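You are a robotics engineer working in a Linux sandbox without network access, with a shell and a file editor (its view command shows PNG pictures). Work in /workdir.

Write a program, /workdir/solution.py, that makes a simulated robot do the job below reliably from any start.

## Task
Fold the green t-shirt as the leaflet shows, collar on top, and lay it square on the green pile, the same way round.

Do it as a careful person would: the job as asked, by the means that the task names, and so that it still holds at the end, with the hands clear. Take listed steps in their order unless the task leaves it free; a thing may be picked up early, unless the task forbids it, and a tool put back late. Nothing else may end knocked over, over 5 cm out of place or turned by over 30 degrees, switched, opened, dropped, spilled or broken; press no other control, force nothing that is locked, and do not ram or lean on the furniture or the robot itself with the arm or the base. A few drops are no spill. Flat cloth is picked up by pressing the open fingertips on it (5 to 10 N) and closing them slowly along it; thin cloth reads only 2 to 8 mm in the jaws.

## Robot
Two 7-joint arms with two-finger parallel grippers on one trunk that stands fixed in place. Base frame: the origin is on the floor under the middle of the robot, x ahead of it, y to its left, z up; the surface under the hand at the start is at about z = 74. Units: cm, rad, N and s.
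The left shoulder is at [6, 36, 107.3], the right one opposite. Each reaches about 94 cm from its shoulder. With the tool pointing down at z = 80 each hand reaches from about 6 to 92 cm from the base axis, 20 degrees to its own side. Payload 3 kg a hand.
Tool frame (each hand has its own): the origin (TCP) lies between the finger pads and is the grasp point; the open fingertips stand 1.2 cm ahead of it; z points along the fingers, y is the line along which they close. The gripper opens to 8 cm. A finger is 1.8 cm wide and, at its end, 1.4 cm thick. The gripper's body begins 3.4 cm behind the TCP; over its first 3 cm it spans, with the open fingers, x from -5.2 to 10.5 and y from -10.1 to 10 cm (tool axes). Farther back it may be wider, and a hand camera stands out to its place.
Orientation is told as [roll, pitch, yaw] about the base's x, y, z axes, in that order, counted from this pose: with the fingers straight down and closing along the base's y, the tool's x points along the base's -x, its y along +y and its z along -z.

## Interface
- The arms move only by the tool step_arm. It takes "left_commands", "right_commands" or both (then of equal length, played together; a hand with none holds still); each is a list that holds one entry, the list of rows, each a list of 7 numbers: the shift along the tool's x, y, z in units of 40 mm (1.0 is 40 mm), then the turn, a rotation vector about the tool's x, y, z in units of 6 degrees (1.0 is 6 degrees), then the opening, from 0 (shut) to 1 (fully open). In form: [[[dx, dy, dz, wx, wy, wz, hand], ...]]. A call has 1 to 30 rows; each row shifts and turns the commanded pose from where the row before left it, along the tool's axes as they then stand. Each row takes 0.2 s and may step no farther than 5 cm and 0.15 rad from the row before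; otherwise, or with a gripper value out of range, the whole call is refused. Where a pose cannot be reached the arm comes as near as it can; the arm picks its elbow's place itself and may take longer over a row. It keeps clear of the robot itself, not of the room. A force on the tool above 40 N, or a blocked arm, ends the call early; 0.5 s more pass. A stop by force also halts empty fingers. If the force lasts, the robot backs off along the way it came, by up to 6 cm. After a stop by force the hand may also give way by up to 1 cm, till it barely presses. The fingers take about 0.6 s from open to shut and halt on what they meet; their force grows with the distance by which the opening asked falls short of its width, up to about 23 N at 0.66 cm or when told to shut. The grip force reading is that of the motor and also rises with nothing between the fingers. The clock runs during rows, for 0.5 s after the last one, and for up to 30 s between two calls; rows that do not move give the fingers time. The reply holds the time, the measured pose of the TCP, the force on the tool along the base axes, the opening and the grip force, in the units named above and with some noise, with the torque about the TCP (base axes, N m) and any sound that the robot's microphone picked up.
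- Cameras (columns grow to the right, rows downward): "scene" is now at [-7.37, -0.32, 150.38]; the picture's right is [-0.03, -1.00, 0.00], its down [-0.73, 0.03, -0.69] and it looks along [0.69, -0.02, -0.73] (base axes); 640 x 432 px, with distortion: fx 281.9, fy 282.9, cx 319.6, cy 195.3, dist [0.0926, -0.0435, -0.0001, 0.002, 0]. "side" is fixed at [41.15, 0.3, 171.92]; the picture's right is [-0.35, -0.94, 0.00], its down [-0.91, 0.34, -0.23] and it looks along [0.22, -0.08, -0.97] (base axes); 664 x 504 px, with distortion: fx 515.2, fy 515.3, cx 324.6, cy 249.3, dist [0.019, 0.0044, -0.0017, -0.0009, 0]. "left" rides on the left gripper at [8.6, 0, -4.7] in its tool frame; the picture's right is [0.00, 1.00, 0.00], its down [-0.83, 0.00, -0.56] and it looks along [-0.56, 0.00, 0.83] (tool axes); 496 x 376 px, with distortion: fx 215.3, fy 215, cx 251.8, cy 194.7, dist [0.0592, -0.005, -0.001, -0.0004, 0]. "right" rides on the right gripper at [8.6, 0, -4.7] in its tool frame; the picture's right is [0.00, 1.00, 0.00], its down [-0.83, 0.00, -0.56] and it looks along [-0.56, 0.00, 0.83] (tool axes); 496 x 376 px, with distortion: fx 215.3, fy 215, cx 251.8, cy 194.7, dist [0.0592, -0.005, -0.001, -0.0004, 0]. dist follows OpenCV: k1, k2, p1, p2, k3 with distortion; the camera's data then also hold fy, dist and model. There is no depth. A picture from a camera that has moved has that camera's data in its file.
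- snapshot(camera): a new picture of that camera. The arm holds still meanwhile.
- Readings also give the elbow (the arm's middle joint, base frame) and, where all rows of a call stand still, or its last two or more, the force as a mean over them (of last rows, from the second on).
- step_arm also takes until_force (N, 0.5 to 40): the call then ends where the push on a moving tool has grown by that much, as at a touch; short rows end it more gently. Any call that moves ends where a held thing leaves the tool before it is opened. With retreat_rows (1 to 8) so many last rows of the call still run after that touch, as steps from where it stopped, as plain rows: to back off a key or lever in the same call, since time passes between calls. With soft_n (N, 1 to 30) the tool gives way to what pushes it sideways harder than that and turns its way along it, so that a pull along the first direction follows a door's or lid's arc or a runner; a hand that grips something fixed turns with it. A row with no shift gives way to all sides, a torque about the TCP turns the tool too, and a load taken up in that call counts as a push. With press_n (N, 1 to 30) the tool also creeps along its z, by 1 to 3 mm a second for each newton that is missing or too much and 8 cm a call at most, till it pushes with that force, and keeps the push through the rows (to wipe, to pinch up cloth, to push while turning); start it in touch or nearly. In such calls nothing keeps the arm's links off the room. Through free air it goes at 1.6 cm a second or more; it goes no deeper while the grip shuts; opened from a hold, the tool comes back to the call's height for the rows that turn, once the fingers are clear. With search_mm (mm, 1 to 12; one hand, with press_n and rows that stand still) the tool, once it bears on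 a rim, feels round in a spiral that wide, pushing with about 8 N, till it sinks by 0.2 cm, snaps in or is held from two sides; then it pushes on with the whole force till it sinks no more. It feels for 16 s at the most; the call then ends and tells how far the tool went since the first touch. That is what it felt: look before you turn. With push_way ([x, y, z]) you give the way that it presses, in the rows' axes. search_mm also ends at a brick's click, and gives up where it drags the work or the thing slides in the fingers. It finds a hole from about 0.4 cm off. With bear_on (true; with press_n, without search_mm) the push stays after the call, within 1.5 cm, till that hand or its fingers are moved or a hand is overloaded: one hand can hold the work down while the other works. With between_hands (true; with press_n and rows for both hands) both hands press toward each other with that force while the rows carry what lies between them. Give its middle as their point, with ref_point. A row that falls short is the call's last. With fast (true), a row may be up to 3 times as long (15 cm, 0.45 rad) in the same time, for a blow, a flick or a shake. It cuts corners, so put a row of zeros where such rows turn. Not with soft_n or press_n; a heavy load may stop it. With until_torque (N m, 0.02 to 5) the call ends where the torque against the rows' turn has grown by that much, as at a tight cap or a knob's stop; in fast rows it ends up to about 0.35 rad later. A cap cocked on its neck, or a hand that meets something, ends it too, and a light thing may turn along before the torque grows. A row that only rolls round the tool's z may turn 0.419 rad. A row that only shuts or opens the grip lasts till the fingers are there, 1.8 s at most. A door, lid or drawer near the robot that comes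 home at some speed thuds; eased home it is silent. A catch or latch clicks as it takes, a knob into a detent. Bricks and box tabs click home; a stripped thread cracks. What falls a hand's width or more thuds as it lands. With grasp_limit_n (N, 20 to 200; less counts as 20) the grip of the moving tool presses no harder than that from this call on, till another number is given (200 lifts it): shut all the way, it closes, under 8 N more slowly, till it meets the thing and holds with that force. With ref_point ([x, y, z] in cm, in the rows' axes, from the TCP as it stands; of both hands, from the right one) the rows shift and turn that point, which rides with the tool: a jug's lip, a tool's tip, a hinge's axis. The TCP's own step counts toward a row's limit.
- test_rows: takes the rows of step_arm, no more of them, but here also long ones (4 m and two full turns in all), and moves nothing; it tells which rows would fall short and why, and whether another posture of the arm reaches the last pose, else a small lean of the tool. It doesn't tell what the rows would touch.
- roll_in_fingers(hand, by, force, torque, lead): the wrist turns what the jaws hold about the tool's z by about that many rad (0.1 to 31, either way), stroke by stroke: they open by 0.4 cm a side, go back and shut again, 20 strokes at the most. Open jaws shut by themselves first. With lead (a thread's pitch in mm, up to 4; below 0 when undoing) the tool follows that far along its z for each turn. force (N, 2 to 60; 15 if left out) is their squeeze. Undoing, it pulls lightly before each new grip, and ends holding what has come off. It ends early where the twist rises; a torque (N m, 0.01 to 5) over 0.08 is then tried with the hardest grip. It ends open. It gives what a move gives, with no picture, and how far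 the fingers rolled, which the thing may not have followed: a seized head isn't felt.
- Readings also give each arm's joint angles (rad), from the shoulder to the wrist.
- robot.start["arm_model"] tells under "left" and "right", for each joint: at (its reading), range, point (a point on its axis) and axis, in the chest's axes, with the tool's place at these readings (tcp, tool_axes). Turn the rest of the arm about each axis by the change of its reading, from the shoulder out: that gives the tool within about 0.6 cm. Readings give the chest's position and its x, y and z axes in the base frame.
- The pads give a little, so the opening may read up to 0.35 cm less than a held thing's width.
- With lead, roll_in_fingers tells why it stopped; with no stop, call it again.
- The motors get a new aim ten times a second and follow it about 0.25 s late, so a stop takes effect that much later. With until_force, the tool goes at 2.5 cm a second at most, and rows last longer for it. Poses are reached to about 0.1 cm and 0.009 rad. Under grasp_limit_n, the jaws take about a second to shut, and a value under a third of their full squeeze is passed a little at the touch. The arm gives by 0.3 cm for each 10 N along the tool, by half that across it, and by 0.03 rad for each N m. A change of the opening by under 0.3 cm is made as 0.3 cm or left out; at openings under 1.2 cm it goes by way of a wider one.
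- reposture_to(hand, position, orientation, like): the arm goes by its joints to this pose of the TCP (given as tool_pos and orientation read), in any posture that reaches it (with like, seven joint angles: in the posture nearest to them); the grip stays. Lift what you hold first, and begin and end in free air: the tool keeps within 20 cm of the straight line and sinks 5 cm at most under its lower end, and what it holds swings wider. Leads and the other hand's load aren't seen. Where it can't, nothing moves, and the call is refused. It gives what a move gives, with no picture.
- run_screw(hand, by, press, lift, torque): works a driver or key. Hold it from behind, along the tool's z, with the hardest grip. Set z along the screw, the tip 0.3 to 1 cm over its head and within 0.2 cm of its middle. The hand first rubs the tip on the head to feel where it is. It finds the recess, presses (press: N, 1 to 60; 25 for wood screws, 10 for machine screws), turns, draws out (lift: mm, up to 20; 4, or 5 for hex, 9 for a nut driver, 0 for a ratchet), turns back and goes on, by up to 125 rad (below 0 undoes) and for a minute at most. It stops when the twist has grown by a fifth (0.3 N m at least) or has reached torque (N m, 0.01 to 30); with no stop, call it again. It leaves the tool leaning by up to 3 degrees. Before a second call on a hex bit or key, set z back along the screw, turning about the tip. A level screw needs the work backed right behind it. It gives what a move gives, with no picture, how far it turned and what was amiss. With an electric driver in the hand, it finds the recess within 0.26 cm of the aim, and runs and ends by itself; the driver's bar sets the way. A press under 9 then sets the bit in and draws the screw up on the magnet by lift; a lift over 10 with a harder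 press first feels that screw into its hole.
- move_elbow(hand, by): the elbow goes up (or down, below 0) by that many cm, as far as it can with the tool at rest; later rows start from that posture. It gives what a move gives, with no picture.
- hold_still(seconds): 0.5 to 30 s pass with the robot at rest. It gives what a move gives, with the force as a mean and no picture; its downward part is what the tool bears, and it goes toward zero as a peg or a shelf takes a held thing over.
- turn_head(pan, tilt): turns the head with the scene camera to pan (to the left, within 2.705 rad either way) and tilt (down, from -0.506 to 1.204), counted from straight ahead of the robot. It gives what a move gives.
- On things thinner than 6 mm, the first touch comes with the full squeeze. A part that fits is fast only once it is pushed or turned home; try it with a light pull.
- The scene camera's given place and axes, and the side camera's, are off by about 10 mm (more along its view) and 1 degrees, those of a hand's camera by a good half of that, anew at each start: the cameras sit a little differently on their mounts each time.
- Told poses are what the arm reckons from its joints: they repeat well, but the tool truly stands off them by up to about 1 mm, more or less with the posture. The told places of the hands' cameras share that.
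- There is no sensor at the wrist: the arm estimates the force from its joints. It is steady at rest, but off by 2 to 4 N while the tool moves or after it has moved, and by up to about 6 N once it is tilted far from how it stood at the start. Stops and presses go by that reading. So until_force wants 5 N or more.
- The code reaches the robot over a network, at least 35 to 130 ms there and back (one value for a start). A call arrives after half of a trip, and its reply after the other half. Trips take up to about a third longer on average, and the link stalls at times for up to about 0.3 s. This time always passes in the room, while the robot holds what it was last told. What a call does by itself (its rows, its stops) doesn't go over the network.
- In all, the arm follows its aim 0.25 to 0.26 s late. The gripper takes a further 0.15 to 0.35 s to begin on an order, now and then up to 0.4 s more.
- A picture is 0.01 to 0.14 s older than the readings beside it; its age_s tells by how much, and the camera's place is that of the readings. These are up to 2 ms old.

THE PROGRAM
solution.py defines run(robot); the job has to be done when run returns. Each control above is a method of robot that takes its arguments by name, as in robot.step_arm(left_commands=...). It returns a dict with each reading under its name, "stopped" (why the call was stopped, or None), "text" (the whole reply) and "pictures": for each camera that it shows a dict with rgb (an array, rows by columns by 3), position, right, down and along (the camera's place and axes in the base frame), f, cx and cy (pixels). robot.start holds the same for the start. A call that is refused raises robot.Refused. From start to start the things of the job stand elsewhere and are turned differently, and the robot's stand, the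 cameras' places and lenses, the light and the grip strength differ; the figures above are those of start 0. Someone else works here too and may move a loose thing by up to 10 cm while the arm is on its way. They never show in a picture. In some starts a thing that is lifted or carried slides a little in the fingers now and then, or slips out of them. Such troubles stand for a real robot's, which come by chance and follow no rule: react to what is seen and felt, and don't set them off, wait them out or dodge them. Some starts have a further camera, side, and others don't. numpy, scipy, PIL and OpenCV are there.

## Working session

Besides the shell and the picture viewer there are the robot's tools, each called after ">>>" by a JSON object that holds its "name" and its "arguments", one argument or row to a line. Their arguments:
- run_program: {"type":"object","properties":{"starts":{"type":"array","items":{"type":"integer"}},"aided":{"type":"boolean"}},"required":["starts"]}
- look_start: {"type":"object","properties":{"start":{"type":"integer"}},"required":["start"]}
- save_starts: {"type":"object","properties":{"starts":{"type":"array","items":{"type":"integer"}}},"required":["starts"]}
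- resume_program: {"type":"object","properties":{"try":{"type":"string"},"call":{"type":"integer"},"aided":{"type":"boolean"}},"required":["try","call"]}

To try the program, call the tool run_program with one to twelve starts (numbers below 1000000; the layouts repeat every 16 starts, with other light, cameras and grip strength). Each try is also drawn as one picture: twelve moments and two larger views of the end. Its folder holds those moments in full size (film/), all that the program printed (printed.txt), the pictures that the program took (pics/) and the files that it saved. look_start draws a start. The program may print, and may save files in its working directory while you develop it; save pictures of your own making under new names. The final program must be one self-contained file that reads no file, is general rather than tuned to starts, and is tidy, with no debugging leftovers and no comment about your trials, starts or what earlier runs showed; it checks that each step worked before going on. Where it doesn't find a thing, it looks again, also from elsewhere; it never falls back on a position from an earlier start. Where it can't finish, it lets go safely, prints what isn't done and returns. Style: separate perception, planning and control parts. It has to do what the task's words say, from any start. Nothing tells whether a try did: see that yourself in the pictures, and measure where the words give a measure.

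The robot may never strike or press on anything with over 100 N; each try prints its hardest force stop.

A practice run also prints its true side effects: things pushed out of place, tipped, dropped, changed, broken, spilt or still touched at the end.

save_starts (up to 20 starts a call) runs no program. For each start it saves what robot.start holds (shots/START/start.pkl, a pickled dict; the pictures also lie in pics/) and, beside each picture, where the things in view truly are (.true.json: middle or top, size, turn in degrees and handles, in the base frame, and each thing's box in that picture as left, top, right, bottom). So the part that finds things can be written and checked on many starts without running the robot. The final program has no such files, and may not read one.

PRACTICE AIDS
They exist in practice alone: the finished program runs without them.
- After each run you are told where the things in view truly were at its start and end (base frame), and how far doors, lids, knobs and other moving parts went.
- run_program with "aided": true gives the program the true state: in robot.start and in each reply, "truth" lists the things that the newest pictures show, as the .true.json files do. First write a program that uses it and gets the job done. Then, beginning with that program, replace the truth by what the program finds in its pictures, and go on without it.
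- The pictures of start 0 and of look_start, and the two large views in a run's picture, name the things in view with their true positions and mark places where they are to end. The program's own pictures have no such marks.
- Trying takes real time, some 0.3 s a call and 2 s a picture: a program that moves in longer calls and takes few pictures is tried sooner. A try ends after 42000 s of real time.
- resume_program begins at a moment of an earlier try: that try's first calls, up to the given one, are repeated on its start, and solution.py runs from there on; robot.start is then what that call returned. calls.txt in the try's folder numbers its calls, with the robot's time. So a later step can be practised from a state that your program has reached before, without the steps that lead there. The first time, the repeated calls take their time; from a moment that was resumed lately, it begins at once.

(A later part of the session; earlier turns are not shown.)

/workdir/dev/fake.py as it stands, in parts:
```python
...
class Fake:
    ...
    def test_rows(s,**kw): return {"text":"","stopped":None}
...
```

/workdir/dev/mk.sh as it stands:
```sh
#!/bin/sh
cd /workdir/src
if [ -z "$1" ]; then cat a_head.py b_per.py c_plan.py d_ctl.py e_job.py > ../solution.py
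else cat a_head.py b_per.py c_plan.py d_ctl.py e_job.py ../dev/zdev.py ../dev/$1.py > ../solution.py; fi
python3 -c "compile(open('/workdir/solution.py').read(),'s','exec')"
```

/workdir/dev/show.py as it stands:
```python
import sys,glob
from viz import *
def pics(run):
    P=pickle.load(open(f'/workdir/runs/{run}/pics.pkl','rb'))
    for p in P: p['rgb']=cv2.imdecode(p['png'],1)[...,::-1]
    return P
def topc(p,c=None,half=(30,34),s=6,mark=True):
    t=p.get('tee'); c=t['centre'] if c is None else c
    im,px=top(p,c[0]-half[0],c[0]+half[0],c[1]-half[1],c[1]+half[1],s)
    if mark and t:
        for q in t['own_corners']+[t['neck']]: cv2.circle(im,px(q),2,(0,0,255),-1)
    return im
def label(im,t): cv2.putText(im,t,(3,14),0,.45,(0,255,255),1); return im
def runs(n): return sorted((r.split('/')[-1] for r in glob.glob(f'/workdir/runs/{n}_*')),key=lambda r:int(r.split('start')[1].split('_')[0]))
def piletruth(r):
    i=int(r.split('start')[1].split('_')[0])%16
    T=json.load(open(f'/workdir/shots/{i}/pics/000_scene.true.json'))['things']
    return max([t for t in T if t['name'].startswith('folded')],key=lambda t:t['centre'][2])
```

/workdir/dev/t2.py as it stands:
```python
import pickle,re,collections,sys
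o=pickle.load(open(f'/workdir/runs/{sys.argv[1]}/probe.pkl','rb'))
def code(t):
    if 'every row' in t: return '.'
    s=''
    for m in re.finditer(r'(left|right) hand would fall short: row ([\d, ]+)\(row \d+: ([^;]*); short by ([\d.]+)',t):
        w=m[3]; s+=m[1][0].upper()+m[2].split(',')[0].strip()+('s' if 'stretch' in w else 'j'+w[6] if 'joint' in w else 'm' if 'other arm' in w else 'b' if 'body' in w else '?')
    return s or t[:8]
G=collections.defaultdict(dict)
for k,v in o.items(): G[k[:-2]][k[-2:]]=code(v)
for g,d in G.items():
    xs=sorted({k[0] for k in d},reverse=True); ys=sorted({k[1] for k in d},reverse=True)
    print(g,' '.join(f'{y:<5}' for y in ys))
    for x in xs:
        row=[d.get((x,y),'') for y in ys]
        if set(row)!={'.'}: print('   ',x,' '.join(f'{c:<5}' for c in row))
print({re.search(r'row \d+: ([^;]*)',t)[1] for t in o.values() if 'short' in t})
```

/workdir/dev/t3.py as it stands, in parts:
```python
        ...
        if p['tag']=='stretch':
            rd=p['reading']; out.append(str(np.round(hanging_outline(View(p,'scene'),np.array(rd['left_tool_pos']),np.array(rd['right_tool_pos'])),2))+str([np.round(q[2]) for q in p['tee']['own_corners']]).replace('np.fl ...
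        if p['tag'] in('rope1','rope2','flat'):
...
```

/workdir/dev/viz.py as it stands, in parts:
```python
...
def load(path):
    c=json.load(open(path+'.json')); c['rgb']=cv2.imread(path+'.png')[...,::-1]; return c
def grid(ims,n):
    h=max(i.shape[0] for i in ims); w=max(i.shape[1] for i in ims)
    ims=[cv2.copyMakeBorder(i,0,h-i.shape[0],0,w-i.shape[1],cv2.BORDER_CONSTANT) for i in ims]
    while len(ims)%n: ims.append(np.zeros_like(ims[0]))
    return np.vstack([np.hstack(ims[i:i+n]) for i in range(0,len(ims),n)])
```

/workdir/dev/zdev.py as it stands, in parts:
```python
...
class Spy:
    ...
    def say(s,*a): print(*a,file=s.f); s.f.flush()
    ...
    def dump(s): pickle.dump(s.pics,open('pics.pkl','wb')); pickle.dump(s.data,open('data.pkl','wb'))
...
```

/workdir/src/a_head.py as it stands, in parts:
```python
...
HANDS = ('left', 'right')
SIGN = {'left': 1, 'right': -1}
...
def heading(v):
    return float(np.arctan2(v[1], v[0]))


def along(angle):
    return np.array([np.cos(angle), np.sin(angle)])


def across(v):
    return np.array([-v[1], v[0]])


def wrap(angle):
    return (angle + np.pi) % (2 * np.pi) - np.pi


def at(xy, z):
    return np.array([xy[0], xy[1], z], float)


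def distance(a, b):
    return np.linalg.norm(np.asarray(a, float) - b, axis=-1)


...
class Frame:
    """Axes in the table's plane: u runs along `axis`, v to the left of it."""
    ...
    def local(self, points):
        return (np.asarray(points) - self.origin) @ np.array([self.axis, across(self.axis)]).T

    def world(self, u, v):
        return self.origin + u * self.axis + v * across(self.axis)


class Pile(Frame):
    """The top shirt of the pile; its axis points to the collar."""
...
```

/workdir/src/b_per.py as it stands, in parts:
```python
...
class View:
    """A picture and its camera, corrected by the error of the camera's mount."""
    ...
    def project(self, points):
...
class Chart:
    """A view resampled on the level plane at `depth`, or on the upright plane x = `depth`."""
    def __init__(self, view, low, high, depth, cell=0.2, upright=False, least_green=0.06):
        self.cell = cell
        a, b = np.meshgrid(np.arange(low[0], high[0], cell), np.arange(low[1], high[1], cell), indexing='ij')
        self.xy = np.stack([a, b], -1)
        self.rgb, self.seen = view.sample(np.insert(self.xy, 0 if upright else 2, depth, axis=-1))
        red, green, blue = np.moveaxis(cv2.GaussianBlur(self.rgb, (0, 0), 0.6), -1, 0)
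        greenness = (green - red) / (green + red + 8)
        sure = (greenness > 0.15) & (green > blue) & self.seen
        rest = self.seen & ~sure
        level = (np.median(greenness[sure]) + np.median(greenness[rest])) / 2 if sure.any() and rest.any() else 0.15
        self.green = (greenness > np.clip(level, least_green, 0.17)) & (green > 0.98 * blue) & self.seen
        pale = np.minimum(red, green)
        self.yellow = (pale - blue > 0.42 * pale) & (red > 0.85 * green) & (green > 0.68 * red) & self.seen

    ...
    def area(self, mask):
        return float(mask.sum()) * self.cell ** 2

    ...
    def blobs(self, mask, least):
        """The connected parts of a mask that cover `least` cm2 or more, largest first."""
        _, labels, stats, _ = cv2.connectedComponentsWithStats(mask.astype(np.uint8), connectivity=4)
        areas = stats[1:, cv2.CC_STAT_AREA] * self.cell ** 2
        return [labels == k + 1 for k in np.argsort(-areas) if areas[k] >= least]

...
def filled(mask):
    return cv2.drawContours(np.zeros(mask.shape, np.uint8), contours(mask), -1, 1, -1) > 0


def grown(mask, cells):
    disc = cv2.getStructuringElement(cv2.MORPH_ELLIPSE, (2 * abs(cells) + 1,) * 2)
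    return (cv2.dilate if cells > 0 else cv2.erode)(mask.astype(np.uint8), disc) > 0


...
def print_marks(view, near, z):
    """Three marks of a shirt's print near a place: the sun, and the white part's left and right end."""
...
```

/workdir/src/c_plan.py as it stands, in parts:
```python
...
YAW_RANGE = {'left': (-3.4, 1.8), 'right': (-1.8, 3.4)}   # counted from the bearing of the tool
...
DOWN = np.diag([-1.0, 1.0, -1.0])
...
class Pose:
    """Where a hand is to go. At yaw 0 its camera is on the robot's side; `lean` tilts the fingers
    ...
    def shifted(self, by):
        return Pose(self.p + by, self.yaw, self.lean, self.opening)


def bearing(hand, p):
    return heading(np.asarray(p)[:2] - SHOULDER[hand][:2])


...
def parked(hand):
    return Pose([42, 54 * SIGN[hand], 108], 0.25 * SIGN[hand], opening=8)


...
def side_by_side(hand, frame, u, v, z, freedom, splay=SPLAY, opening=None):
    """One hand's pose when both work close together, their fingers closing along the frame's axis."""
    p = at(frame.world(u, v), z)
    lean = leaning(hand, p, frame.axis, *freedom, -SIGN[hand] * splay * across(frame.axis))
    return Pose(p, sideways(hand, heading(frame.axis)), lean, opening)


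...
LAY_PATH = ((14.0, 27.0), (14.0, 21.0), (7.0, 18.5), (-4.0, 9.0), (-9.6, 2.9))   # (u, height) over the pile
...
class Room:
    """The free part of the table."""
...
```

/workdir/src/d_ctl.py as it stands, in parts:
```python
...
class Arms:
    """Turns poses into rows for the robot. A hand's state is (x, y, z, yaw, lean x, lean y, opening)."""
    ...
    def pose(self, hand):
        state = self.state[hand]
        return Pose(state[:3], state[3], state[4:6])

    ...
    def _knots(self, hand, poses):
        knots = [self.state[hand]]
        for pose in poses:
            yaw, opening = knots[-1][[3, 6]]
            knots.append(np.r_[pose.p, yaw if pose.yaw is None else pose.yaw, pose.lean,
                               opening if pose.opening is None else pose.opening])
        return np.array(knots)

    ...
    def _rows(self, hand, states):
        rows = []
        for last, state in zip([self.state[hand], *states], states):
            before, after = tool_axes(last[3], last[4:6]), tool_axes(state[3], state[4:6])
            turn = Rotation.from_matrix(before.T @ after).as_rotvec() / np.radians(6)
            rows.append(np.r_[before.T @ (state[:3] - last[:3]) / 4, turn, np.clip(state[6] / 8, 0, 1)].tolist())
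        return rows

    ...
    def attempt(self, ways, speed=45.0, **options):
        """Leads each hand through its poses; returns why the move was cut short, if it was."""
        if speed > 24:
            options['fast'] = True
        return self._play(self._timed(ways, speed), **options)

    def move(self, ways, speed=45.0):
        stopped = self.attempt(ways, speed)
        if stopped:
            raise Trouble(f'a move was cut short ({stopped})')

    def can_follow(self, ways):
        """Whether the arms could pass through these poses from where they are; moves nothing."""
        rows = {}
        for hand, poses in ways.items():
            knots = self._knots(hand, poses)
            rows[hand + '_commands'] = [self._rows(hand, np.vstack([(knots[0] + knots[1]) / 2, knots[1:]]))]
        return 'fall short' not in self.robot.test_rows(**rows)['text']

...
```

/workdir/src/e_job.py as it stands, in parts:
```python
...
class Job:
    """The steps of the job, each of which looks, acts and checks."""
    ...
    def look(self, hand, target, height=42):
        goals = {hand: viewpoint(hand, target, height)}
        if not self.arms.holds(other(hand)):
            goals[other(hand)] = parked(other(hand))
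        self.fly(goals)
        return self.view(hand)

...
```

View /tmp/a.png

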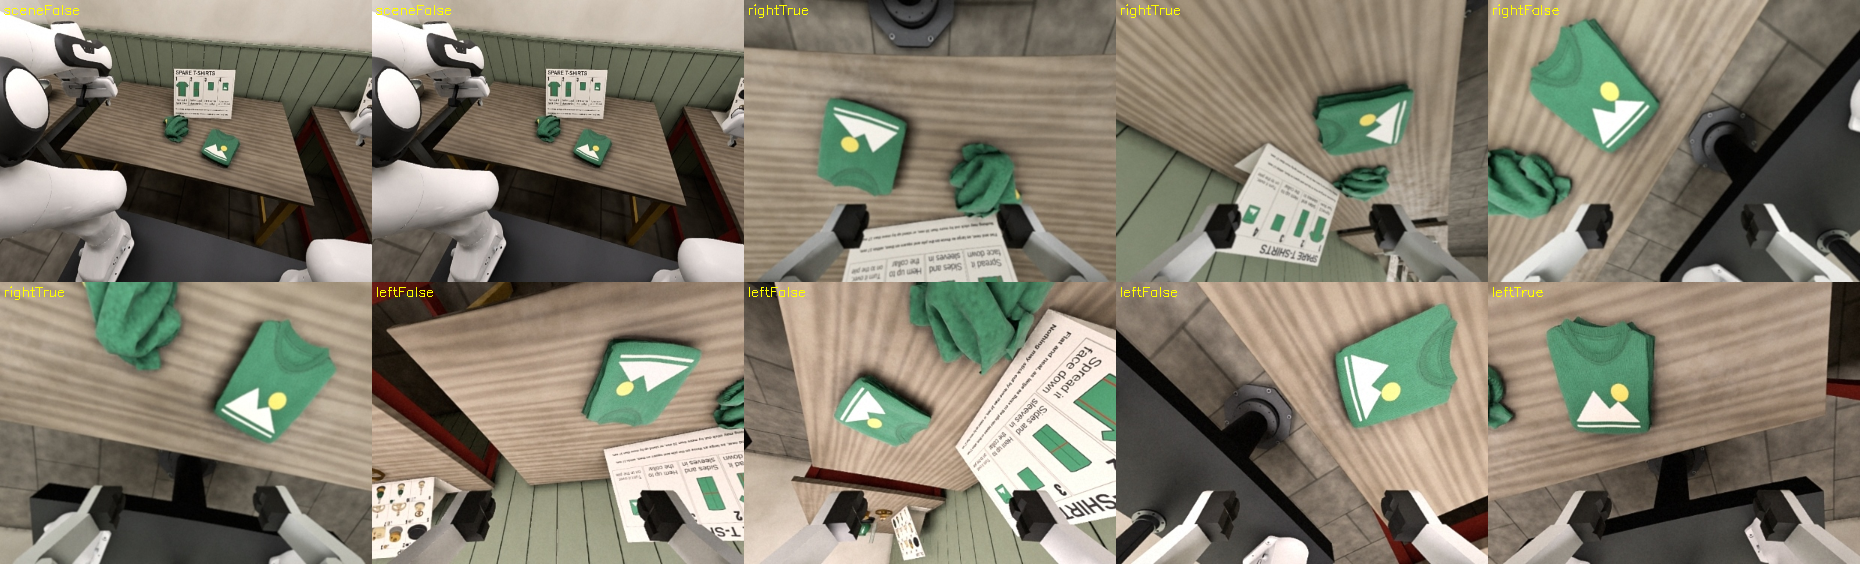

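```bash
cd /workdir/dev; cat > t6.py <<'E'
from show import *
exec(''.join(open(f'../src/{f}.py').read() for f in('a_head','b_per','c_plan')))
def dbg(view, near, z):
    chart = Chart(view, near - 22, near + 22, z)
    blue = chart.rgb[..., 2]
    body = filled(grown(grown(chart.green, 5), -5)); o=[]
    for sun in chart.blobs(chart.yellow & grown(body, -4), 6):
        middle = chart.middle(sun)
        close = (distance(chart.xy, middle) < 14.5) & body
        base, bright = np.median(blue[chart.green & close]), np.percentile(blue[close], 93)
        weight = np.clip((blue - base) / max(bright - base, 1) * 2.5 - 0.75, 0, 1) * close
        parts = chart.blobs(weight > 0.5, 3)
        o.append((round(chart.area(sun)),round(base),round(bright),[round(chart.area(p)) for p in parts]))
    im=chart.rgb[...,::-1].astype(np.uint8).copy(); im[body^grown(body,-1)]=(0,0,255)
    return o,im
ims=[]
for r in runs('016'):
    c=np.array(piletruth(r)['centre'][:2]); s=''
    for p in pics(r)[1:10]:
        m=print_marks(View(p,p['cam']),c,78.0); s+='x.'[m is not None]
        if m is None: o,im=dbg(View(p,p['cam']),c,78.0); s+=str(o); ims.append(im)
    print(r,s)
if ims: cv2.imwrite('/tmp/a.png',grid(ims,8))
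E
python3 t6.py
```

```text
016_start0 .........
016_start1 .........
016_start2 ........x[]
016_start3 x[]..x[].x[]x[]x[].
016_start4 x[].....x[]..
016_start5 ...x[].....
016_start7 .......x[].
016_start8 ...x[].....
016_start10 .x[].x[]x[]..x[].
016_start11 ...x[]...x[].
016_start13 ....x[]....
016_start14 ..x[]..x[]x[]..
```

View /tmp/a.png

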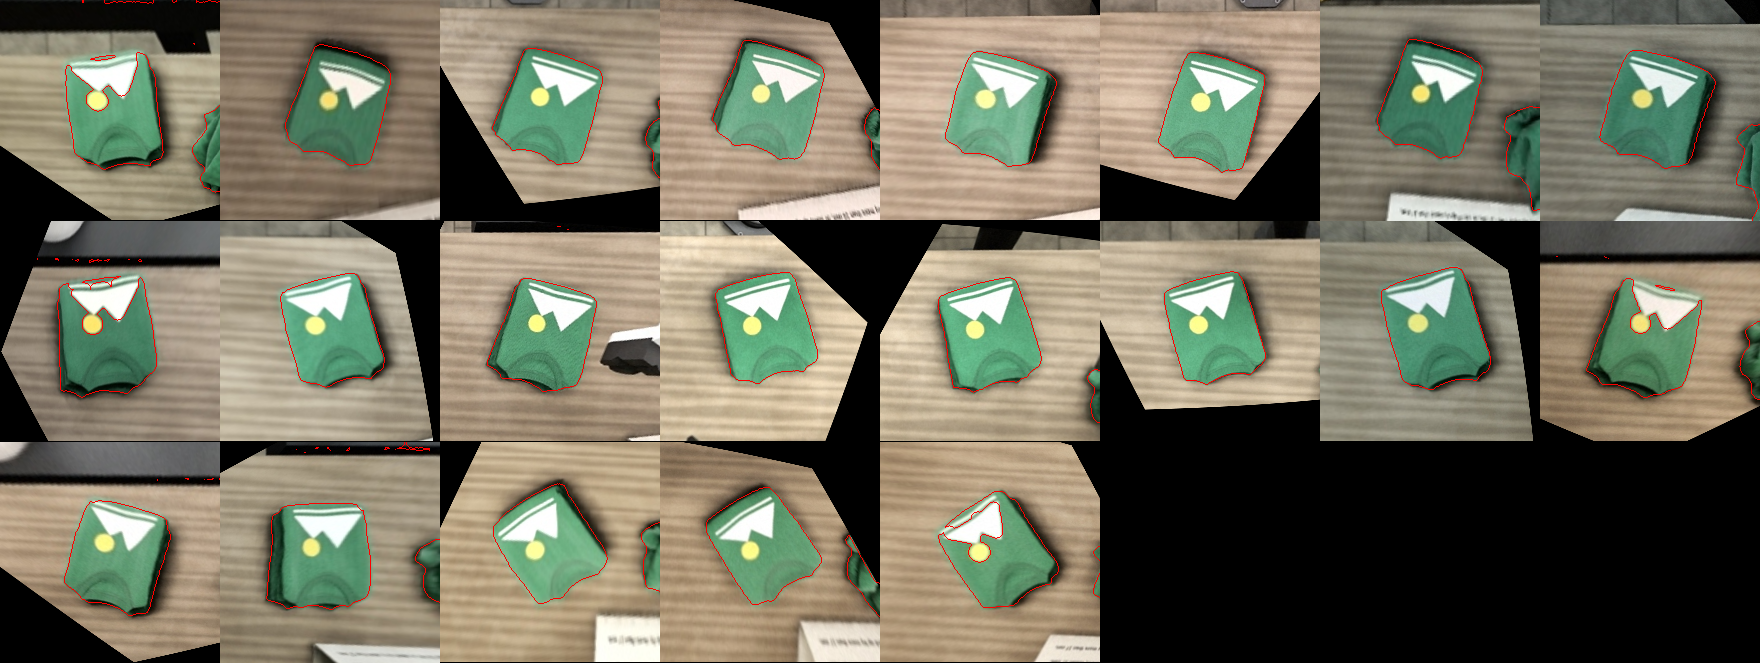

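```bash
cd /workdir/dev; cat > t7.py <<'E'
from show import *
exec(''.join(open(f'../src/{f}.py').read() for f in('a_head','b_per','c_plan')))
import collections
rows=[]
for r in runs('016')+runs('011')+runs('004'):
    t=piletruth(r); c=np.array(t['centre'][:2]); F=Frame(c,along(np.radians(t['yaw']+90)))
    for p in pics(r)[:10]:
        if not(p['tag'].startswith(('survey','cal'))): continue
        ch=Chart(View(p,p['cam']),c-22,c+22,78); rgb=cv2.GaussianBlur(ch.rgb,(0,0),2); pale=rgb[...,:2].min(-1); y=pale-rgb[...,2]
        m=(distance(ch.xy,F.world(0,-2.5))<5)&ch.seen
        if m.sum()<1500: continue
        k=np.unravel_index(np.argmax(y*m),y.shape); wood=np.median(rgb[ch.seen&~ch.green],0)
        rows.append([*rgb[k],y[k]/pale[k],y[k],(wood[:2].min()-wood[2])/wood[:2].min(),wood[:2].min()-wood[2],rgb[k][0]/rgb[k][1]])
rows=np.array(rows); np.set_printoptions(suppress=True,precision=2); print(len(rows)); print(np.percentile(rows,[0,2,10,50,90,100],axis=0)); print(np.percentile(rows[:,3]-rows[:,5],[0,2,10,50]))
E
python3 t7.py
```

```text
298
[[ 26.65  26.3   20.77   0.03   1.     0.11  11.14   0.94]
 [176.02 156.88  68.48   0.3   69.66   0.11  12.11   1.  ]
 [220.1  198.48  84.02   0.44 100.78   0.13  14.76   1.  ]
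 [251.74 234.51 110.84   0.52 119.69   0.17  22.48   1.05]
 [254.41 254.12 137.47   0.58 132.71   0.21  27.68   1.13]
 [254.82 254.79 177.18   0.64 145.29   0.24  35.25   1.19]]
[-0.14  0.15  0.27  0.35]
```

```bash
cd /workdir/dev; python3 - <<'E'
from show import *
exec(''.join(open(f'../src/{f}.py').read() for f in('a_head','b_per','c_plan')))
ims=[]
def crop(p,h):
    rd=p['reading']; tcp=np.array(rd[h+'_tool_pos']); v=View(p,p['cam'],p['mount'])
    R=Rotation.from_euler('xyz',rd[h+'_orientation']).as_matrix()@DOWN
    c=v.project(tcp-R[:,2]*6).astype(int); s=5; w=45
    im=cv2.warpAffine(p['rgb'][...,::-1].copy(),np.array([[s,0,s*(w-c[0])],[0,s,s*(w-c[1])]],float),(2*w*s,2*w*s),flags=cv2.INTER_CUBIC)
    px=lambda q:tuple(((v.project(tcp+R@q)-c+w)*s).astype(int).tolist())
    for z in(-3.4,-6.4): cv2.polylines(im,[np.array([px([x,y,z]) for x,y in((-5.2,-10),(-5.2,10),(10.5,10),(10.5,-10))])],True,(0,0,255))
    cv2.circle(im,px([0,0,0]),3,(0,255,255),-1); return im
P=pics('016_start5'); 
for p in P:
    if 'stretch' in p['tag']: ims+=[crop(p,'left'),crop(p,'right')]; break
ims+=[crop(P[0],'left'),crop(P[0],'right')]
cv2.imwrite('/tmp/a.png',grid(ims,4))
E
cat e9.py e11.py | head -30; ls ../runs/016_start4/film
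```

```text
def body(S,A):
    for h in ('right','left'): look2(S,A,h,PC,'placed',36)
    S.say(S.tee())
    park(A,'left'); snap(S,'scene')
    try: snap(S,'side')
    except Exception as e: S.say(e)
def body(S,A):
    s=shape(S,A,'left',(45,9.6),(57,8.6),(-1,0),'hem',(3,17),34)
    park(A,'left')
    S.tag='turn'; yaw=heading(-s.axis)+np.pi/2; h='right'
    p=s.world(1.6,0)
    A.move({h:[Pose(at(p,88),yaw,5.6/8),Pose(at(p,78.8))]},speed=45)
    A.move({h:Pose(at(p,75.7))},speed=4.5,ease=False); A.grip([h],0)
    S.tag='lift'
    A.move({h:[Pose(A.aim[h][:3]+d) for d in ([-3,0,7],[-14,0,22],[-14,0,31])]},speed=23)
    def P(u,z,l): return Pose(at(PC+PA*u,78.2+z),np.radians(26)+np.pi/2,None,PA*l)
    A.move({h:P(13.5,28,0)},speed=23)
    S.tag='over'; snap(S,'scene'); snap(S,h)
    A.move({h:[P(13.5,22,0),P(9.5,18.5,0),P(-3.5,6,0.15),P(-9.2,2.9,0.2)]},speed=15)
    S.tag='laid'; snap(S,'scene')
    A.grip([h],3/8)
    A.move({h:[P(-11.5,6,0.2),P(-12,14,0.1)]},speed=20)
    look2(S,A,'right',PC,'placed',38)
    A.move({'right':Pose([30,-50,84],0.9,1,0.35*along(0.9))},speed=45); S.tag='side'; snap(S,'right')
00_0s.png
01_14s.png
02_34s.png
03_52s.png
04_65s.png
05_82s.png
06_109s.png
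07_122s.png
08_146s.png
09_173s.png
10_207s.png
11_234s.png
```

View /tmp/a.png

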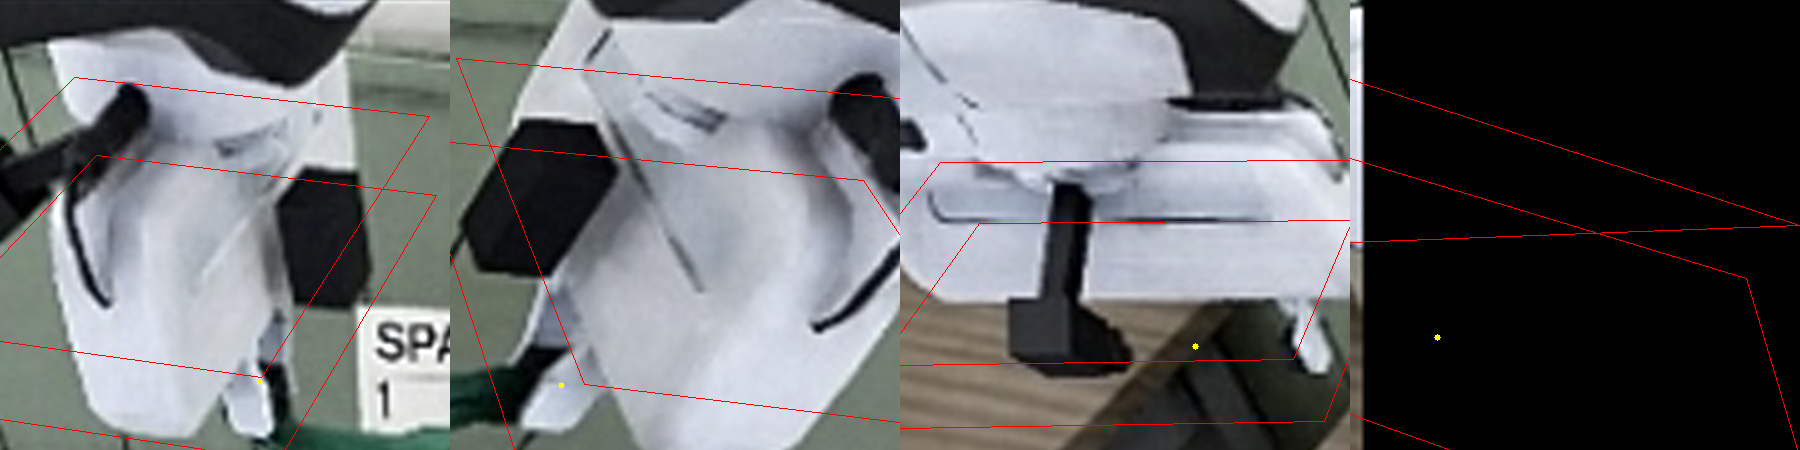

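```bash
cd /workdir/dev; python3 - <<'E'
s=open('../src/b_per.py').read()
s=s.replace("(pale - blue > 0.42 * pale) & (red > 0.85 * green)","(pale - blue > np.minimum(0.42 * pale, 55)) & (red > 0.85 * green)")
open('../src/b_per.py','w').write(s)
E
python3 t6.py; cat > x1.py <<'E'
def dev(S):
    job=Job(S); A=job.arms
    def truth():
        job.look('right',job.pile.origin,38)
        f=sorted([x for x in S.truth if x['name'].startswith('folded')],key=lambda x:-x['centre'][2])
        if f: job.pile=Pile(f[0]['centre'][:2],along(np.radians(f[0]['yaw']+90)),21.8,17.9)
        S.say('TRUTH',[(x['centre'],x['yaw']) for x in f],job.pile.local(np.array(S._tee['corners'])[:,:2]).round(1).tolist(),S._tee['top_z'])
    job.pile=Pile((48.6,-24.8),along(np.radians(26)),21.8,17.9)
    truth()
    for s,lean,z,cam,speed in ((1,.3,76.0,1,9),(-1,.3,76.0,1,9),(1,0,76.3,1,9),(-1,.5,75.7,-1,9),(1,.7,75.95,-1,9),(-1,.15,76.1,1,9)):
        way=s*across(job.pile.axis); face=job.pile.origin-way*9.4
        p=at(face-(0.9+0.9*lean)*way,z); middle=bearing('right',p)+np.mean(YAW_RANGE['right'])
        touch=Pose(p,middle+wrap(heading(cam*way)-middle),lean*way,8)
        ready,end=touch.shifted(at(-3*way,0)),touch.shifted(at(13*way,0))
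        S.say('VARIANT',s,lean,z,cam,A.can_follow({'right':[ready.shifted([0,0,14]),ready,end]}))
        if A.attempt({'right':[ready.shifted([0,0,14]),ready.shifted([0,0,2])]}): continue
        A.attempt({'right':[ready,touch,end]},speed)
        q=A.pose('right'); A.attempt({'right':[q.shifted(at(-3.5*way,.7)),q.shifted(at(-5*way,13))]},20)
        truth()
E
./mk.sh x1
```

```text
016_start0 .........
016_start1 .........
016_start2 ........x[]
016_start3 .........
016_start4 .........
016_start5 ...x[].....
016_start7 .........
016_start8 .........
016_start10 .........
016_start11 ...x[].....
016_start13 .........
016_start14 ......x[]..
```

>>> {"name": "resume_program", "arguments": {
  "try": "009_start0",
  "call": 122,
  "aided": true
}}

```text
start 0: the program ran to its end; ended at 231 s after 41 calls; force stops 1, the hardest at 40 N; side effects: spare tees was pushed out of place; picture: runs/017_start0/film.png
truly, at the start (base frame, cm): green t-shirt middle [60.9, -0.6, 76.8], its own corners (two of the hem, then the upper outer ends) [[58.2, -6.6, 74.2], [67.3, -5.0, 74.2], [70.4, -2.3, 74.1], [52.1, -3.9, 74.1]], the middle of its top edge [64.2, 9.0, 74.2], 20% lying open; folded green t-shirt middle [48.6, -24.8, 77.1], turned -64.0 degrees; folded green t-shirt middle [49.8, -25.3, 75.0], turned -67.0 degrees
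truly, at the end (base frame, cm): green t-shirt middle [50.6, -29.7, 79.5], its own corners (two of the hem, then the upper outer ends) [[55.9, -16.8, 78.7], [59.2, -31.8, 79.6], [50.5, -27.1, 79.8], [56.1, -30.0, 78.8]], the middle of its top edge [61.0, -25.0, 78.3], 29% lying open; folded green t-shirt middle [51.4, -29.9, 77.1], turned -64.0 degrees; folded green t-shirt middle [52.5, -29.8, 75.0], turned -64.0 degrees
```

```bash
cd /workdir/runs; grep -vE "fly|snap| test " 017_start0/log.txt | sed -E 's/ [0-9]+s clk/ /' | cut -c1-190
```

```text
      TEXT ['right hand out of reach, approached as far as the arm can: row 2 (row 2: joint 5, 6 at its end (1 is at the shoulder); short by 1.4 cm and 0.0 rad)']
TRUTH [([48.6, -24.8, 77.1], -64.0), ([49.8, -25.3, 75.0], -67.0)] [[9.7, 10.6], [-9.5, 9.3], [-11.1, -7.7], [9.7, -8.9]] 81.7
VARIANT 1 0.3 76.0 1 True
#6 176.0 []  R[54.5,-37.0,77.9] F[0.0,-0.5,-0.4] w8.0 q[0.1,0.5,-0.1,2.3,0.6,0.6,-2.6]
#7 178.7 []  R[47.5,-22.6,76.0] F[0.3,0.5,0.3] w8.0 q[0.2,0.4,0.1,2.5,0.7,0.4,-2.4]
#8 180.3 []  R[49.7,-27.1,89.0] F[-0.8,-1.0,0.4] w8.0 q[0.2,0.1,-0.1,2.5,0.5,0.7,-2.3]
TRUTH [([42.4, -12.9, 77.1], -60.0), ([43.5, -13.3, 75.0], -63.0)] [[9.7, 10.6], [-9.6, 9.2], [-11.0, -7.9], [9.7, -9.0]] 81.7
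VARIANT -1 0.3 76.0 1 True
#12 186.3 []  R[35.5,-1.2,78.1] F[-0.8,-2.0,1.6] w8.0 q[-1.0,-0.9,2.1,2.4,0.9,0.7,1.4]
#13 189.0 []  R[43.6,-15.0,76.0] F[0.2,0.5,1.4] w8.0 q[-1.3,-0.9,2.2,2.5,1.1,0.5,1.0]
#14 190.6 []  R[41.1,-10.7,89.1] F[-1.4,-1.4,-0.4] w8.0 q[-0.8,-0.8,1.7,2.5,0.8,0.8,1.2]
TRUTH [([48.4, -23.9, 77.1], -62.0), ([49.5, -24.0, 75.0], -63.0)] [[9.7, 10.4], [-9.5, 9.2], [-11.1, -7.8], [9.8, -8.9]] 81.5
VARIANT 1 0 76.3 1 True
#19 197.1 []  R[54.6,-35.8,78.4] F[-0.7,-1.4,1.5] w8.0 q[0.3,0.4,-0.2,2.4,0.3,0.3,-2.2]
#20 199.8 []  R[47.1,-21.6,76.4] F[-1.1,-0.3,1.9] w8.0 q[0.5,0.4,-0.1,2.6,0.3,0.2,-1.9]
#21 201.3 []  R[49.5,-26.0,89.3] F[-0.7,-0.6,0.4] w8.0 q[0.5,0.0,-0.3,2.6,0.0,0.5,-1.8]
TRUTH [([42.1, -12.6, 77.1], -60.0), ([43.1, -12.6, 75.0], -61.0)] [[9.7, 10.7], [-9.6, 9.4], [-11.0, -7.7], [9.7, -8.8]] 81.5
VARIANT -1 0.5 75.7 -1 True
#25 206.5 []  R[35.2,-0.8,77.5] F[-0.9,0.0,0.1] w8.0 q[0.8,0.5,0.2,2.3,-0.8,0.8,-0.4]
#26 209.2 []  R[43.2,-14.7,75.7] F[-0.7,0.8,2.9] w8.0 q[0.6,0.4,-0.0,2.4,-1.0,0.6,-0.5]
#27 210.8 []  R[40.7,-10.4,88.6] F[-1.0,0.9,1.2] w8.0 q[0.6,0.1,0.1,2.5,-0.7,0.8,-0.8]
TRUTH [([48.3, -23.4, 77.1], -62.0), ([49.5, -23.5, 75.0], -63.0)] [[9.8, 10.6], [-9.5, 9.5], [-11.0, -7.6], [9.7, -8.8]] 81.5
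VARIANT 1 0.7 75.95 -1 True
#31 215.8 []  R[54.9,-36.0,78.1] F[-0.8,-1.6,1.5] w8.0 q[0.1,0.6,-0.3,2.1,0.8,1.2,0.3]
#32 217.9 []  R[50.7,-28.0,76.4] F[0.2,1.4,-0.6] w8.0 q[0.2,0.5,-0.2,2.2,0.9,1.0,0.3] STOP stopped in row 9 (right hand): the force on the tool passed its limit at 40 N (the readings are fro
#33 219.5 []  R[53.1,-32.4,89.5] F[2.0,0.4,1.1] w8.0 q[0.2,0.3,-0.3,2.2,0.7,1.2,0.5]
TRUTH [([45.6, -18.6, 77.1], -61.0), ([46.8, -18.8, 75.0], -61.0)] [[9.6, 10.7], [-9.6, 9.3], [-11.0, -7.9], [9.8, -8.7]] 81.5
VARIANT -1 0.15 76.1 1 True
#37 224.3 []  R[39.1,-6.9,78.1] F[0.0,-1.2,1.1] w8.0 q[1.0,0.4,-0.3,2.5,-0.2,0.3,2.0]
#38 227.2 []  R[46.9,-20.9,76.1] F[0.0,0.2,0.9] w8.0 q[0.8,0.4,-0.4,2.6,0.1,0.2,1.5]
#39 228.8 []  R[44.5,-16.6,89.2] F[-0.4,-0.2,-0.4] w8.0 q[1.2,-0.0,-0.7,2.6,-0.3,0.6,1.8]
TRUTH [([51.4, -29.9, 77.1], -64.0), ([52.5, -29.8, 75.0], -64.0)] [[9.6, 10.5], [-9.9, 8.9], [-10.9, -7.8], [9.8, -8.8]] 81.5
```

```bash
cd /workdir/runs
ls 016_start7; sed -n 117,119p 016_start7/calls.txt | cut -c1-400; cat ../dev/kin0.py; for s in 4 10 14; do grep "turn_over/pinch" 016_start$s/log.txt | sed -E 's/ F\[[^]]*\]//g;s/ [0-9]+s clk/ /' | cut -c1-170 | sed -n 2p; done; for s in 4 7 11 14; do grep "fold_hem/turn_edge\]" 016_start$s/log.txt | sed -E 's/ F\[[^]]*\]//g;s/ [0-9]+s clk/ /' | cut -c1-170; done; python3 -c "
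import pickle,numpy as np
s=pickle.load(open('/workdir/shots/0/start.pkl','rb'))
for h in('left','right'):
    m=s['arm_model'][h]; print(h,m)"
```

```text
calls.txt
data.pkl
film
film.png
log.txt
pics
pics.pkl
printed.txt
solution.py
117 214.2 s step_arm
118 215.3 s step_arm
119 216.5 s step_arm
class Kin:
    def __init__(s, m, chest):
        s.at=np.array(m['at']); s.rng=np.array(m['range']); s.pt=np.array(m['point'])+chest; s.ax=np.array(m['axis'],float)
        s.ax/=np.linalg.norm(s.ax,axis=1)[:,None]
        s.tcp=np.array(m['tcp'])+chest; s.R0=np.array(m['tool_axes']).T
        u,_,v=np.linalg.svd(s.R0); s.R0=u@v
        s.K=np.array([[[0,-a[2],a[1]],[a[2],0,-a[0]],[-a[1],a[0],0]] for a in s.ax]); s.K2=s.K@s.K
    def fk(s,q):
        d=q-s.at; Rs=np.eye(3)+np.sin(d)[:,None,None]*s.K+(1-np.cos(d))[:,None,None]*s.K2
        R=np.eye(3); t=np.zeros(3); P=np.zeros((7,3)); A=np.zeros((7,3))
        for i in range(7):
            P[i]=R@s.pt[i]+t; A[i]=R@s.ax[i]
            R=R@Rs[i]; t=P[i]-R@s.pt[i]
        return R@s.tcp+t,R@s.R0,P,A
    def ik(s,p,R,q,it=60):
        q=np.array(q,float); mid=s.rng.mean(1); half=np.ptp(s.rng,axis=1)/2
        for k in range(it):
            pc,Rc,P,A=s.fk(q)
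            e=np.r_[(p-pc)/30,cv2.Rodrigues(R@Rc.T)[0].ravel()]
            if np.abs(e).max()<1e-3 and k>3: break
            J=np.vstack([np.cross(A,pc-P).T/30,A.T]); Ji=J.T@np.linalg.inv(J@J.T+1e-3*np.eye(6))
            u=(q-mid)/half; dq=Ji@e+(np.eye(7)-Ji@J)@(-0.3*u**5)
            dq*=min(1,0.3/np.abs(dq).max()); q=np.clip(q+dq,s.rng[:,0],s.rng[:,1])
        return q,np.linalg.norm(e[:3])*30,np.linalg.norm(e[3:])
def aim(head,tilt,spin=0):
    """tool leaning by tilt toward azimuth head; spin about own z"""
    return Rot.from_euler('z',head).as_matrix()@Rot.from_euler('y',-tilt).as_matrix()@DOWN@Rot.from_euler('z',spin).as_matrix()
#106 195.4 [turn_over/pinch]  L[38.9,8.6,76.1] w4.6 q[0.6,0.4,0.2,2.5,1.2,0.1,-2.0] R[39.5,-5.4,76.0] w4.58 q[0.3,0.5,0.4,2.6,0.1,-0.0,-1.1]
#223 427.8 [turn_over/pinch]  L[54.7,14.5,76.1] w4.6 q[0.1,0.6,0.3,2.3,0.3,0.3,-1.6] R[54.4,0.6,76.2] w4.62 q[0.2,0.7,0.4,2.1,-0.2,0.3,-0.8]
#115 214.3 [turn_over/pinch]  L[52.4,16.1,76.1] w4.6 q[0.1,0.5,0.3,2.4,0.4,0.2,-1.5] R[53.1,2.2,76.0] w4.6 q[0.6,0.7,0.1,2.0,0.4,0.3,-1.3]
#97 183.2 [fold_hem/turn_edge]  L[23.3,8.5,78.2] w0.3 q[0.7,0.2,0.4,2.8,1.3,0.2,-1.8] R[23.5,-5.5,77.9] w0.22 q[0.4,0.3,0.7,2.9,0.6,-0.2,-1.2]
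#107 197.2 [fold_hem/turn_edge]  L[29.8,10.3,78.0] w0.28 q[0.2,0.3,0.7,2.8,1.2,-0.1,-2.0] R[28.1,-3.5,78.2] w0.3 q[0.5,0.3,0.4,2.8,-0.1,-0.1,-0.5]
#104 199.8 [fold_hem/turn_edge]  L[21.6,8.4,78.0] w0.3 q[0.9,0.2,0.2,2.8,1.3,0.3,-1.8] R[21.4,-5.6,78.1] w0.33 q[0.4,0.3,0.8,2.9,0.6,-0.3,-1.1]
#104 192.6 [fold_hem/turn_edge]  L[34.6,15.1,78.0] w0.34 q[-0.1,0.3,0.7,2.8,0.6,-0.1,-1.5] R[35.5,1.3,78.1] w0.26 q[0.2,0.5,0.5,2.5,-0.6,0.1,-0.3]
left {'at': [0.06004, 0.0459, 0.06021, 2.06054, -0.00209, 1.03585, 0.12217], 'range': [[-2.86234, 2.86234], [-1.72788, 1.72788], [-2.86234, 2.86234], [0.10472, 3.03687], [-2.86234, 2.86234], [-0.57596, 3.12414], [-3.64774, 2.07694]], 'point': [[6.0, 36.0, 0.0], [6.0, 36.0, 0.0], [7.45, 35.91, 31.57], [15.63, 34.92, 31.19], [52.59, 30.43, 18.68], [52.59, 30.43, 18.68], [61.32, 29.35, 7.98]], 'axis': [[0.0, 0.0, -1.0], [0.06, 0.9982, 0.0], [-0.0459, 0.0028, -0.9989], [0.1199, 0.9928, -0.0028], [-0.8535, 0.1045, 0.5104], [0.1209, 0.9927, -0.001], [0.0008, 0.0009, 1.0]], 'slides': [False, False, False, False, False, False, False], 'tcp': [61.31, 29.34, -2.02], 'tool_axes': [[-1.0, -0.001, 0.0008], [-0.001, 1.0, -0.0009], [-0.0008, -0.0009, -1.0]]}
right {'at': [0.10559, -0.32655, 0.14399, 2.34694, 0.05114, 1.11998, 0.22148], 'range': [[-2.86234, 2.86234], [-1.72788, 1.72788], [-2.86234, 2.86234], [0.10472, 3.03687], [-2.86234, 2.86234], [-0.57596, 3.12414], [-3.64774, 2.07694]], 'point': [[6.0, -36.0, 0.0], [6.0, -36.0, 0.0], [-4.08, -37.07, 29.93], [3.48, -35.08, 32.55], [40.61, -26.35, 23.18], [40.61, -26.35, 23.18], [49.19, -24.43, 12.47]], 'axis': [[0.0, 0.0, 1.0], [-0.1055, 0.9944, 0.0], [-0.3191, -0.0338, 0.9471], [-0.2395, 0.9698, -0.046], [0.8779, 0.1961, -0.4369], [-0.218, 0.976, 0.0], [-0.0013, -0.0003, -1.0]], 'slides': [False, False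, False, False, False, False, False], 'tcp': [49.18, -24.44, 2.47], 'tool_axes': [[-1.0, 0.0018, 0.0013], [0.0018, 1.0, -0.0003], [-0.0013, -0.0003, -1.0]]}
```

```bash
cd /workdir/dev; cat > p3.py <<'E'
def probe(S,A,ways):
    rows={}
    for h,w in ways.items():
        k=A._knots(h,w); rows[h+'_commands']=[A._rows(h,np.vstack([(k[0]+k[1])/2,k[1:]]))]
    try: r=S._r.test_rows(**rows)
    except Exception as e: return 'REFUSED '+str(e)
    return r['text']
def dev(S):
    A=Arms(S); out={}
    try:
        A.move({h:[parked(h)] for h in HANDS})
        for x,y in ((34,0),(39,2),(46,2),(53,9),(72,9)):
          for sp in (0,.06,.12,.18,.24):
            for half in (5,5.5,6,6.5,7,7.5):
                F=Frame((x,y),(1,0)); w={}
                for h in HANDS:
                    g=side_by_side(h,F,0,half*SIGN[h],75.85,(0,0),sp,4.6); w[h]=[g.shifted([0,3*SIGN[h],10]),g.shifted([0,0,3]),g]
                out['pinch',x,y,sp,half]=probe(S,A,w)
        for x,y,a in ((42,-41,0),(45,-33,-19),(48,-25,26),(57,-30,14),(65,-20,-3),(66,-24,33),(58,-25,-17)):
          for sp in (0,.06,.12,.18,.24):
            for half in (6,6.5,7,7.5):
                F=Frame((x,y),along(np.radians(a))); w={}
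                for h in HANDS:
                    w[h]=[side_by_side(h,Frame((38,0),(1,0)),0,half*SIGN[h],106,(-.2,.6),sp)]+[side_by_side(h,F,u,half*SIGN[h],78.2+z,(0,min(.85,.2+.04*z)),sp) for u,z in LAY_PATH]
                    w[h].append(w[h][-1].shifted(at(-F.axis,9)))
                out['lay',x,y,a,sp,half]=probe(S,A,w)
    except Exception: S.say(traceback.format_exc())
    pickle.dump(out,open('probe.pkl','wb'))
E
./mk.sh p3
```

```text
(no output)
```

>>> {"name": "run_program", "arguments": {
  "starts": [11],
  "aided": true
}}

```text
start 11: the program ran to its end; ended at 23 s after 291 calls; force stops 0; side effects: none; picture: runs/018_start11/film.png
truly, at the start (base frame, cm): green t-shirt middle [42.3, 25.7, 76.8], its own corners (two of the hem, then the upper outer ends) [[39.9, 19.6, 74.2], [48.9, 21.6, 74.2], [51.9, 24.3, 74.1], [33.7, 22.1, 74.1]], the middle of its top edge [45.3, 35.4, 74.2], 20% lying open; folded green t-shirt middle [36.9, -5.8, 77.1], turned -106.0 degrees; folded green t-shirt middle [37.6, -6.9, 75.0], turned -109.0 degrees; t-shirt leaflet middle [74.8, 20.5, 87.3], turned -81.0 degrees
truly, at the end (base frame, cm): green t-shirt middle [42.3, 25.7, 76.8], its own corners (two of the hem, then the upper outer ends) [[39.9, 19.6, 74.2], [48.9, 21.6, 74.2], [51.9, 24.3, 74.1], [33.7, 22.1, 74.1]], the middle of its top edge [45.3, 35.4, 74.2], 20% lying open
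```

```bash
cd /workdir/dev; python3 t2.py 018_start11
```

```text
('pinch', 34, 0) 7.5   7     6.5   6     5.5   5    
    0.18 .     .     .     .     .     L4m  
('pinch', 39, 2) 7.5   7     6.5   6     5.5   5    
('pinch', 46, 2) 7.5   7     6.5   6     5.5   5    
('pinch', 53, 9) 7.5   7     6.5   6     5.5   5    
('pinch', 72, 9) 7.5   7     6.5   6     5.5   5    
    0 .     .     .     .     L3m   L3m  
('lay', 42, -41, 0) 7.5   7     6.5   6    
    0.18 .     .     .     L5m  
    0.12 .     .     L7m   R7b  
    0.06 R7b   R7b   R7b   R7b  
    0 R7b   R7b   R7b   R7b  
('lay', 45, -33, -19) 7.5   7     6.5   6    
    0.24 R8m   R8m   R8m   L8mR8m
    0.18 L8mR8m L8mR8m L8mR7m .    
    0.12 L8mR8j4 L8mR7m R7b   R7b  
    0.06 R7b   R7b   R7b   R7b  
    0 R7b   R7b   R7b   R7b  
('lay', 48, -25, 26) 7.5   7     6.5   6    
    0.18 .     L7m   L4m   L3m  
    0.12 .     L3m   L3m   L3m  
    0.06 L3m   L3m   L3m   L3m  
    0 L3m   L3m   L3m   L3j1 
('lay', 57, -30, 14) 7.5   7     6.5   6    
    0.18 .     L3m   L4m   L3m  
    0.12 L3m   L3m   L3m   L3m  
    0.06 L3m   L3m   L3m   L3m  
    0 L3m   L3m   L3m   L5mR5m
('lay', 65, -20, -3) 7.5   7     6.5   6    
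    0.18 .     .     .     L7m  
    0.12 .     .     L5m   L5m  
    0.06 L5m   L5m   L3m   L3m  
    0 L3m   L3m   L3m   L3m  
('lay', 66, -24, 33) 7.5   7     6.5   6    
    0.24 .     .     L3m   L3m  
    0.18 L3m   L3m   L3m   L3m  
    0.12 L3m   L3m   L3m   L3m  
    0.06 L3m   L3m   L3m   L3mR3m
    0 L3m   L3mR3m L3m   L3mR3m
('lay', 58, -25, -17) 7.5   7     6.5   6    
    0.12 .     .     .     L5m  
    0.06 .     L5m   L5m   L5m  
    0 L5m   L5m   L3m   L3m  
{"the arm would meet the robot's body", 'joint 1 at its end (1 is at the shoulder)', 'the arm would meet the other arm'}
```

```bash
cd /workdir/dev; cat > t8.py <<'E'
import pickle,re,sys
from show import *
exec(''.join(open(f'../src/{f}.py').read() for f in('a_head','b_per','c_plan')))
for r in runs(sys.argv[1]):
    d=pickle.load(open(f'../runs/{r}/data.pkl','rb'))
    if not d.get('room'): continue
    m=d['room']; L=Frame(m['leaflet']['origin'],m['leaflet']['axis']); room=Room(m['near_edge'],m['right_edge'],L,m['half_width'])
    o=[]
    for l in open(f'../runs/{r}/log.txt'):
        if re.search(r'(lay_from_hem|fold_hem/turn_edge)/pinch\]',l):
            for h,p in re.findall(r'([LR])\[([^]]*)\] F',l):
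                p=np.array(eval(p)); q=L.local(p[:2])
                if p[2]<76.5 and abs(q[1])<room.half_width+3: o.append(round(-q[0],1))
    T=[t for t in json.load(open(f"/workdir/shots/{int(r.split('start')[1])%16}/pics/000_scene.true.json"))['things'] if 'leaf' in t['name']]
    print(r[4:],'edge',m['near_edge'],'leaf',L.origin.round(1),round(np.degrees(heading(L.axis))),'hem',d['hem'],'min gap',min(o,default=None),[(L.local(t['centre'][:2]).round(1),t['size']) for t in T])
E
python3 t8.py 016 | sed 's/np.float64//g; s/array//g'
```

```text
start0 edge 28.0 leaf [84.  -3.5] -1 hem [69. 10.] min gap 14.0 []
start1 edge 37.0 leaf [88.5  9.8] 0 hem [74. 10.] min gap None []
start2 edge 28.0 leaf [74.2 20. ] 9 hem [66.  0.] min gap None []
start4 edge 28.0 leaf [71.2  9.5] -5 hem [62.  2.] min gap 7.6 []
start5 edge 18.0 leaf [69.5 15.5] 8 hem [61.  0.] min gap None []
start7 edge 27.5 leaf [75.2 12.5] 13 hem [66.  2.] min gap 8.1 []
start8 edge 18.5 leaf [65.   5.8] 6 hem [56.  0.] min gap None [(([8.3, 0. ]), [42.0, 19.3, 26.5])]
start10 edge 33.5 leaf [82.8  7.5] 1 hem [73.  8.] min gap 7.3 []
start11 edge 18.0 leaf [66.8 20.2] 9 hem [59.  2.] min gap 8.2 [(([ 8., -1.]), [42.0, 19.3, 26.5])]
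start13 edge 18.5 leaf [ 63.8 -23.5] -2 hem [56.  0.] min gap 7.0 [(([8. , 0.7]), [42.0, 19.3, 26.5])]
start14 edge 33.0 leaf [80.2 30. ] -1 hem [72. 10.] min gap 6.9 []
```

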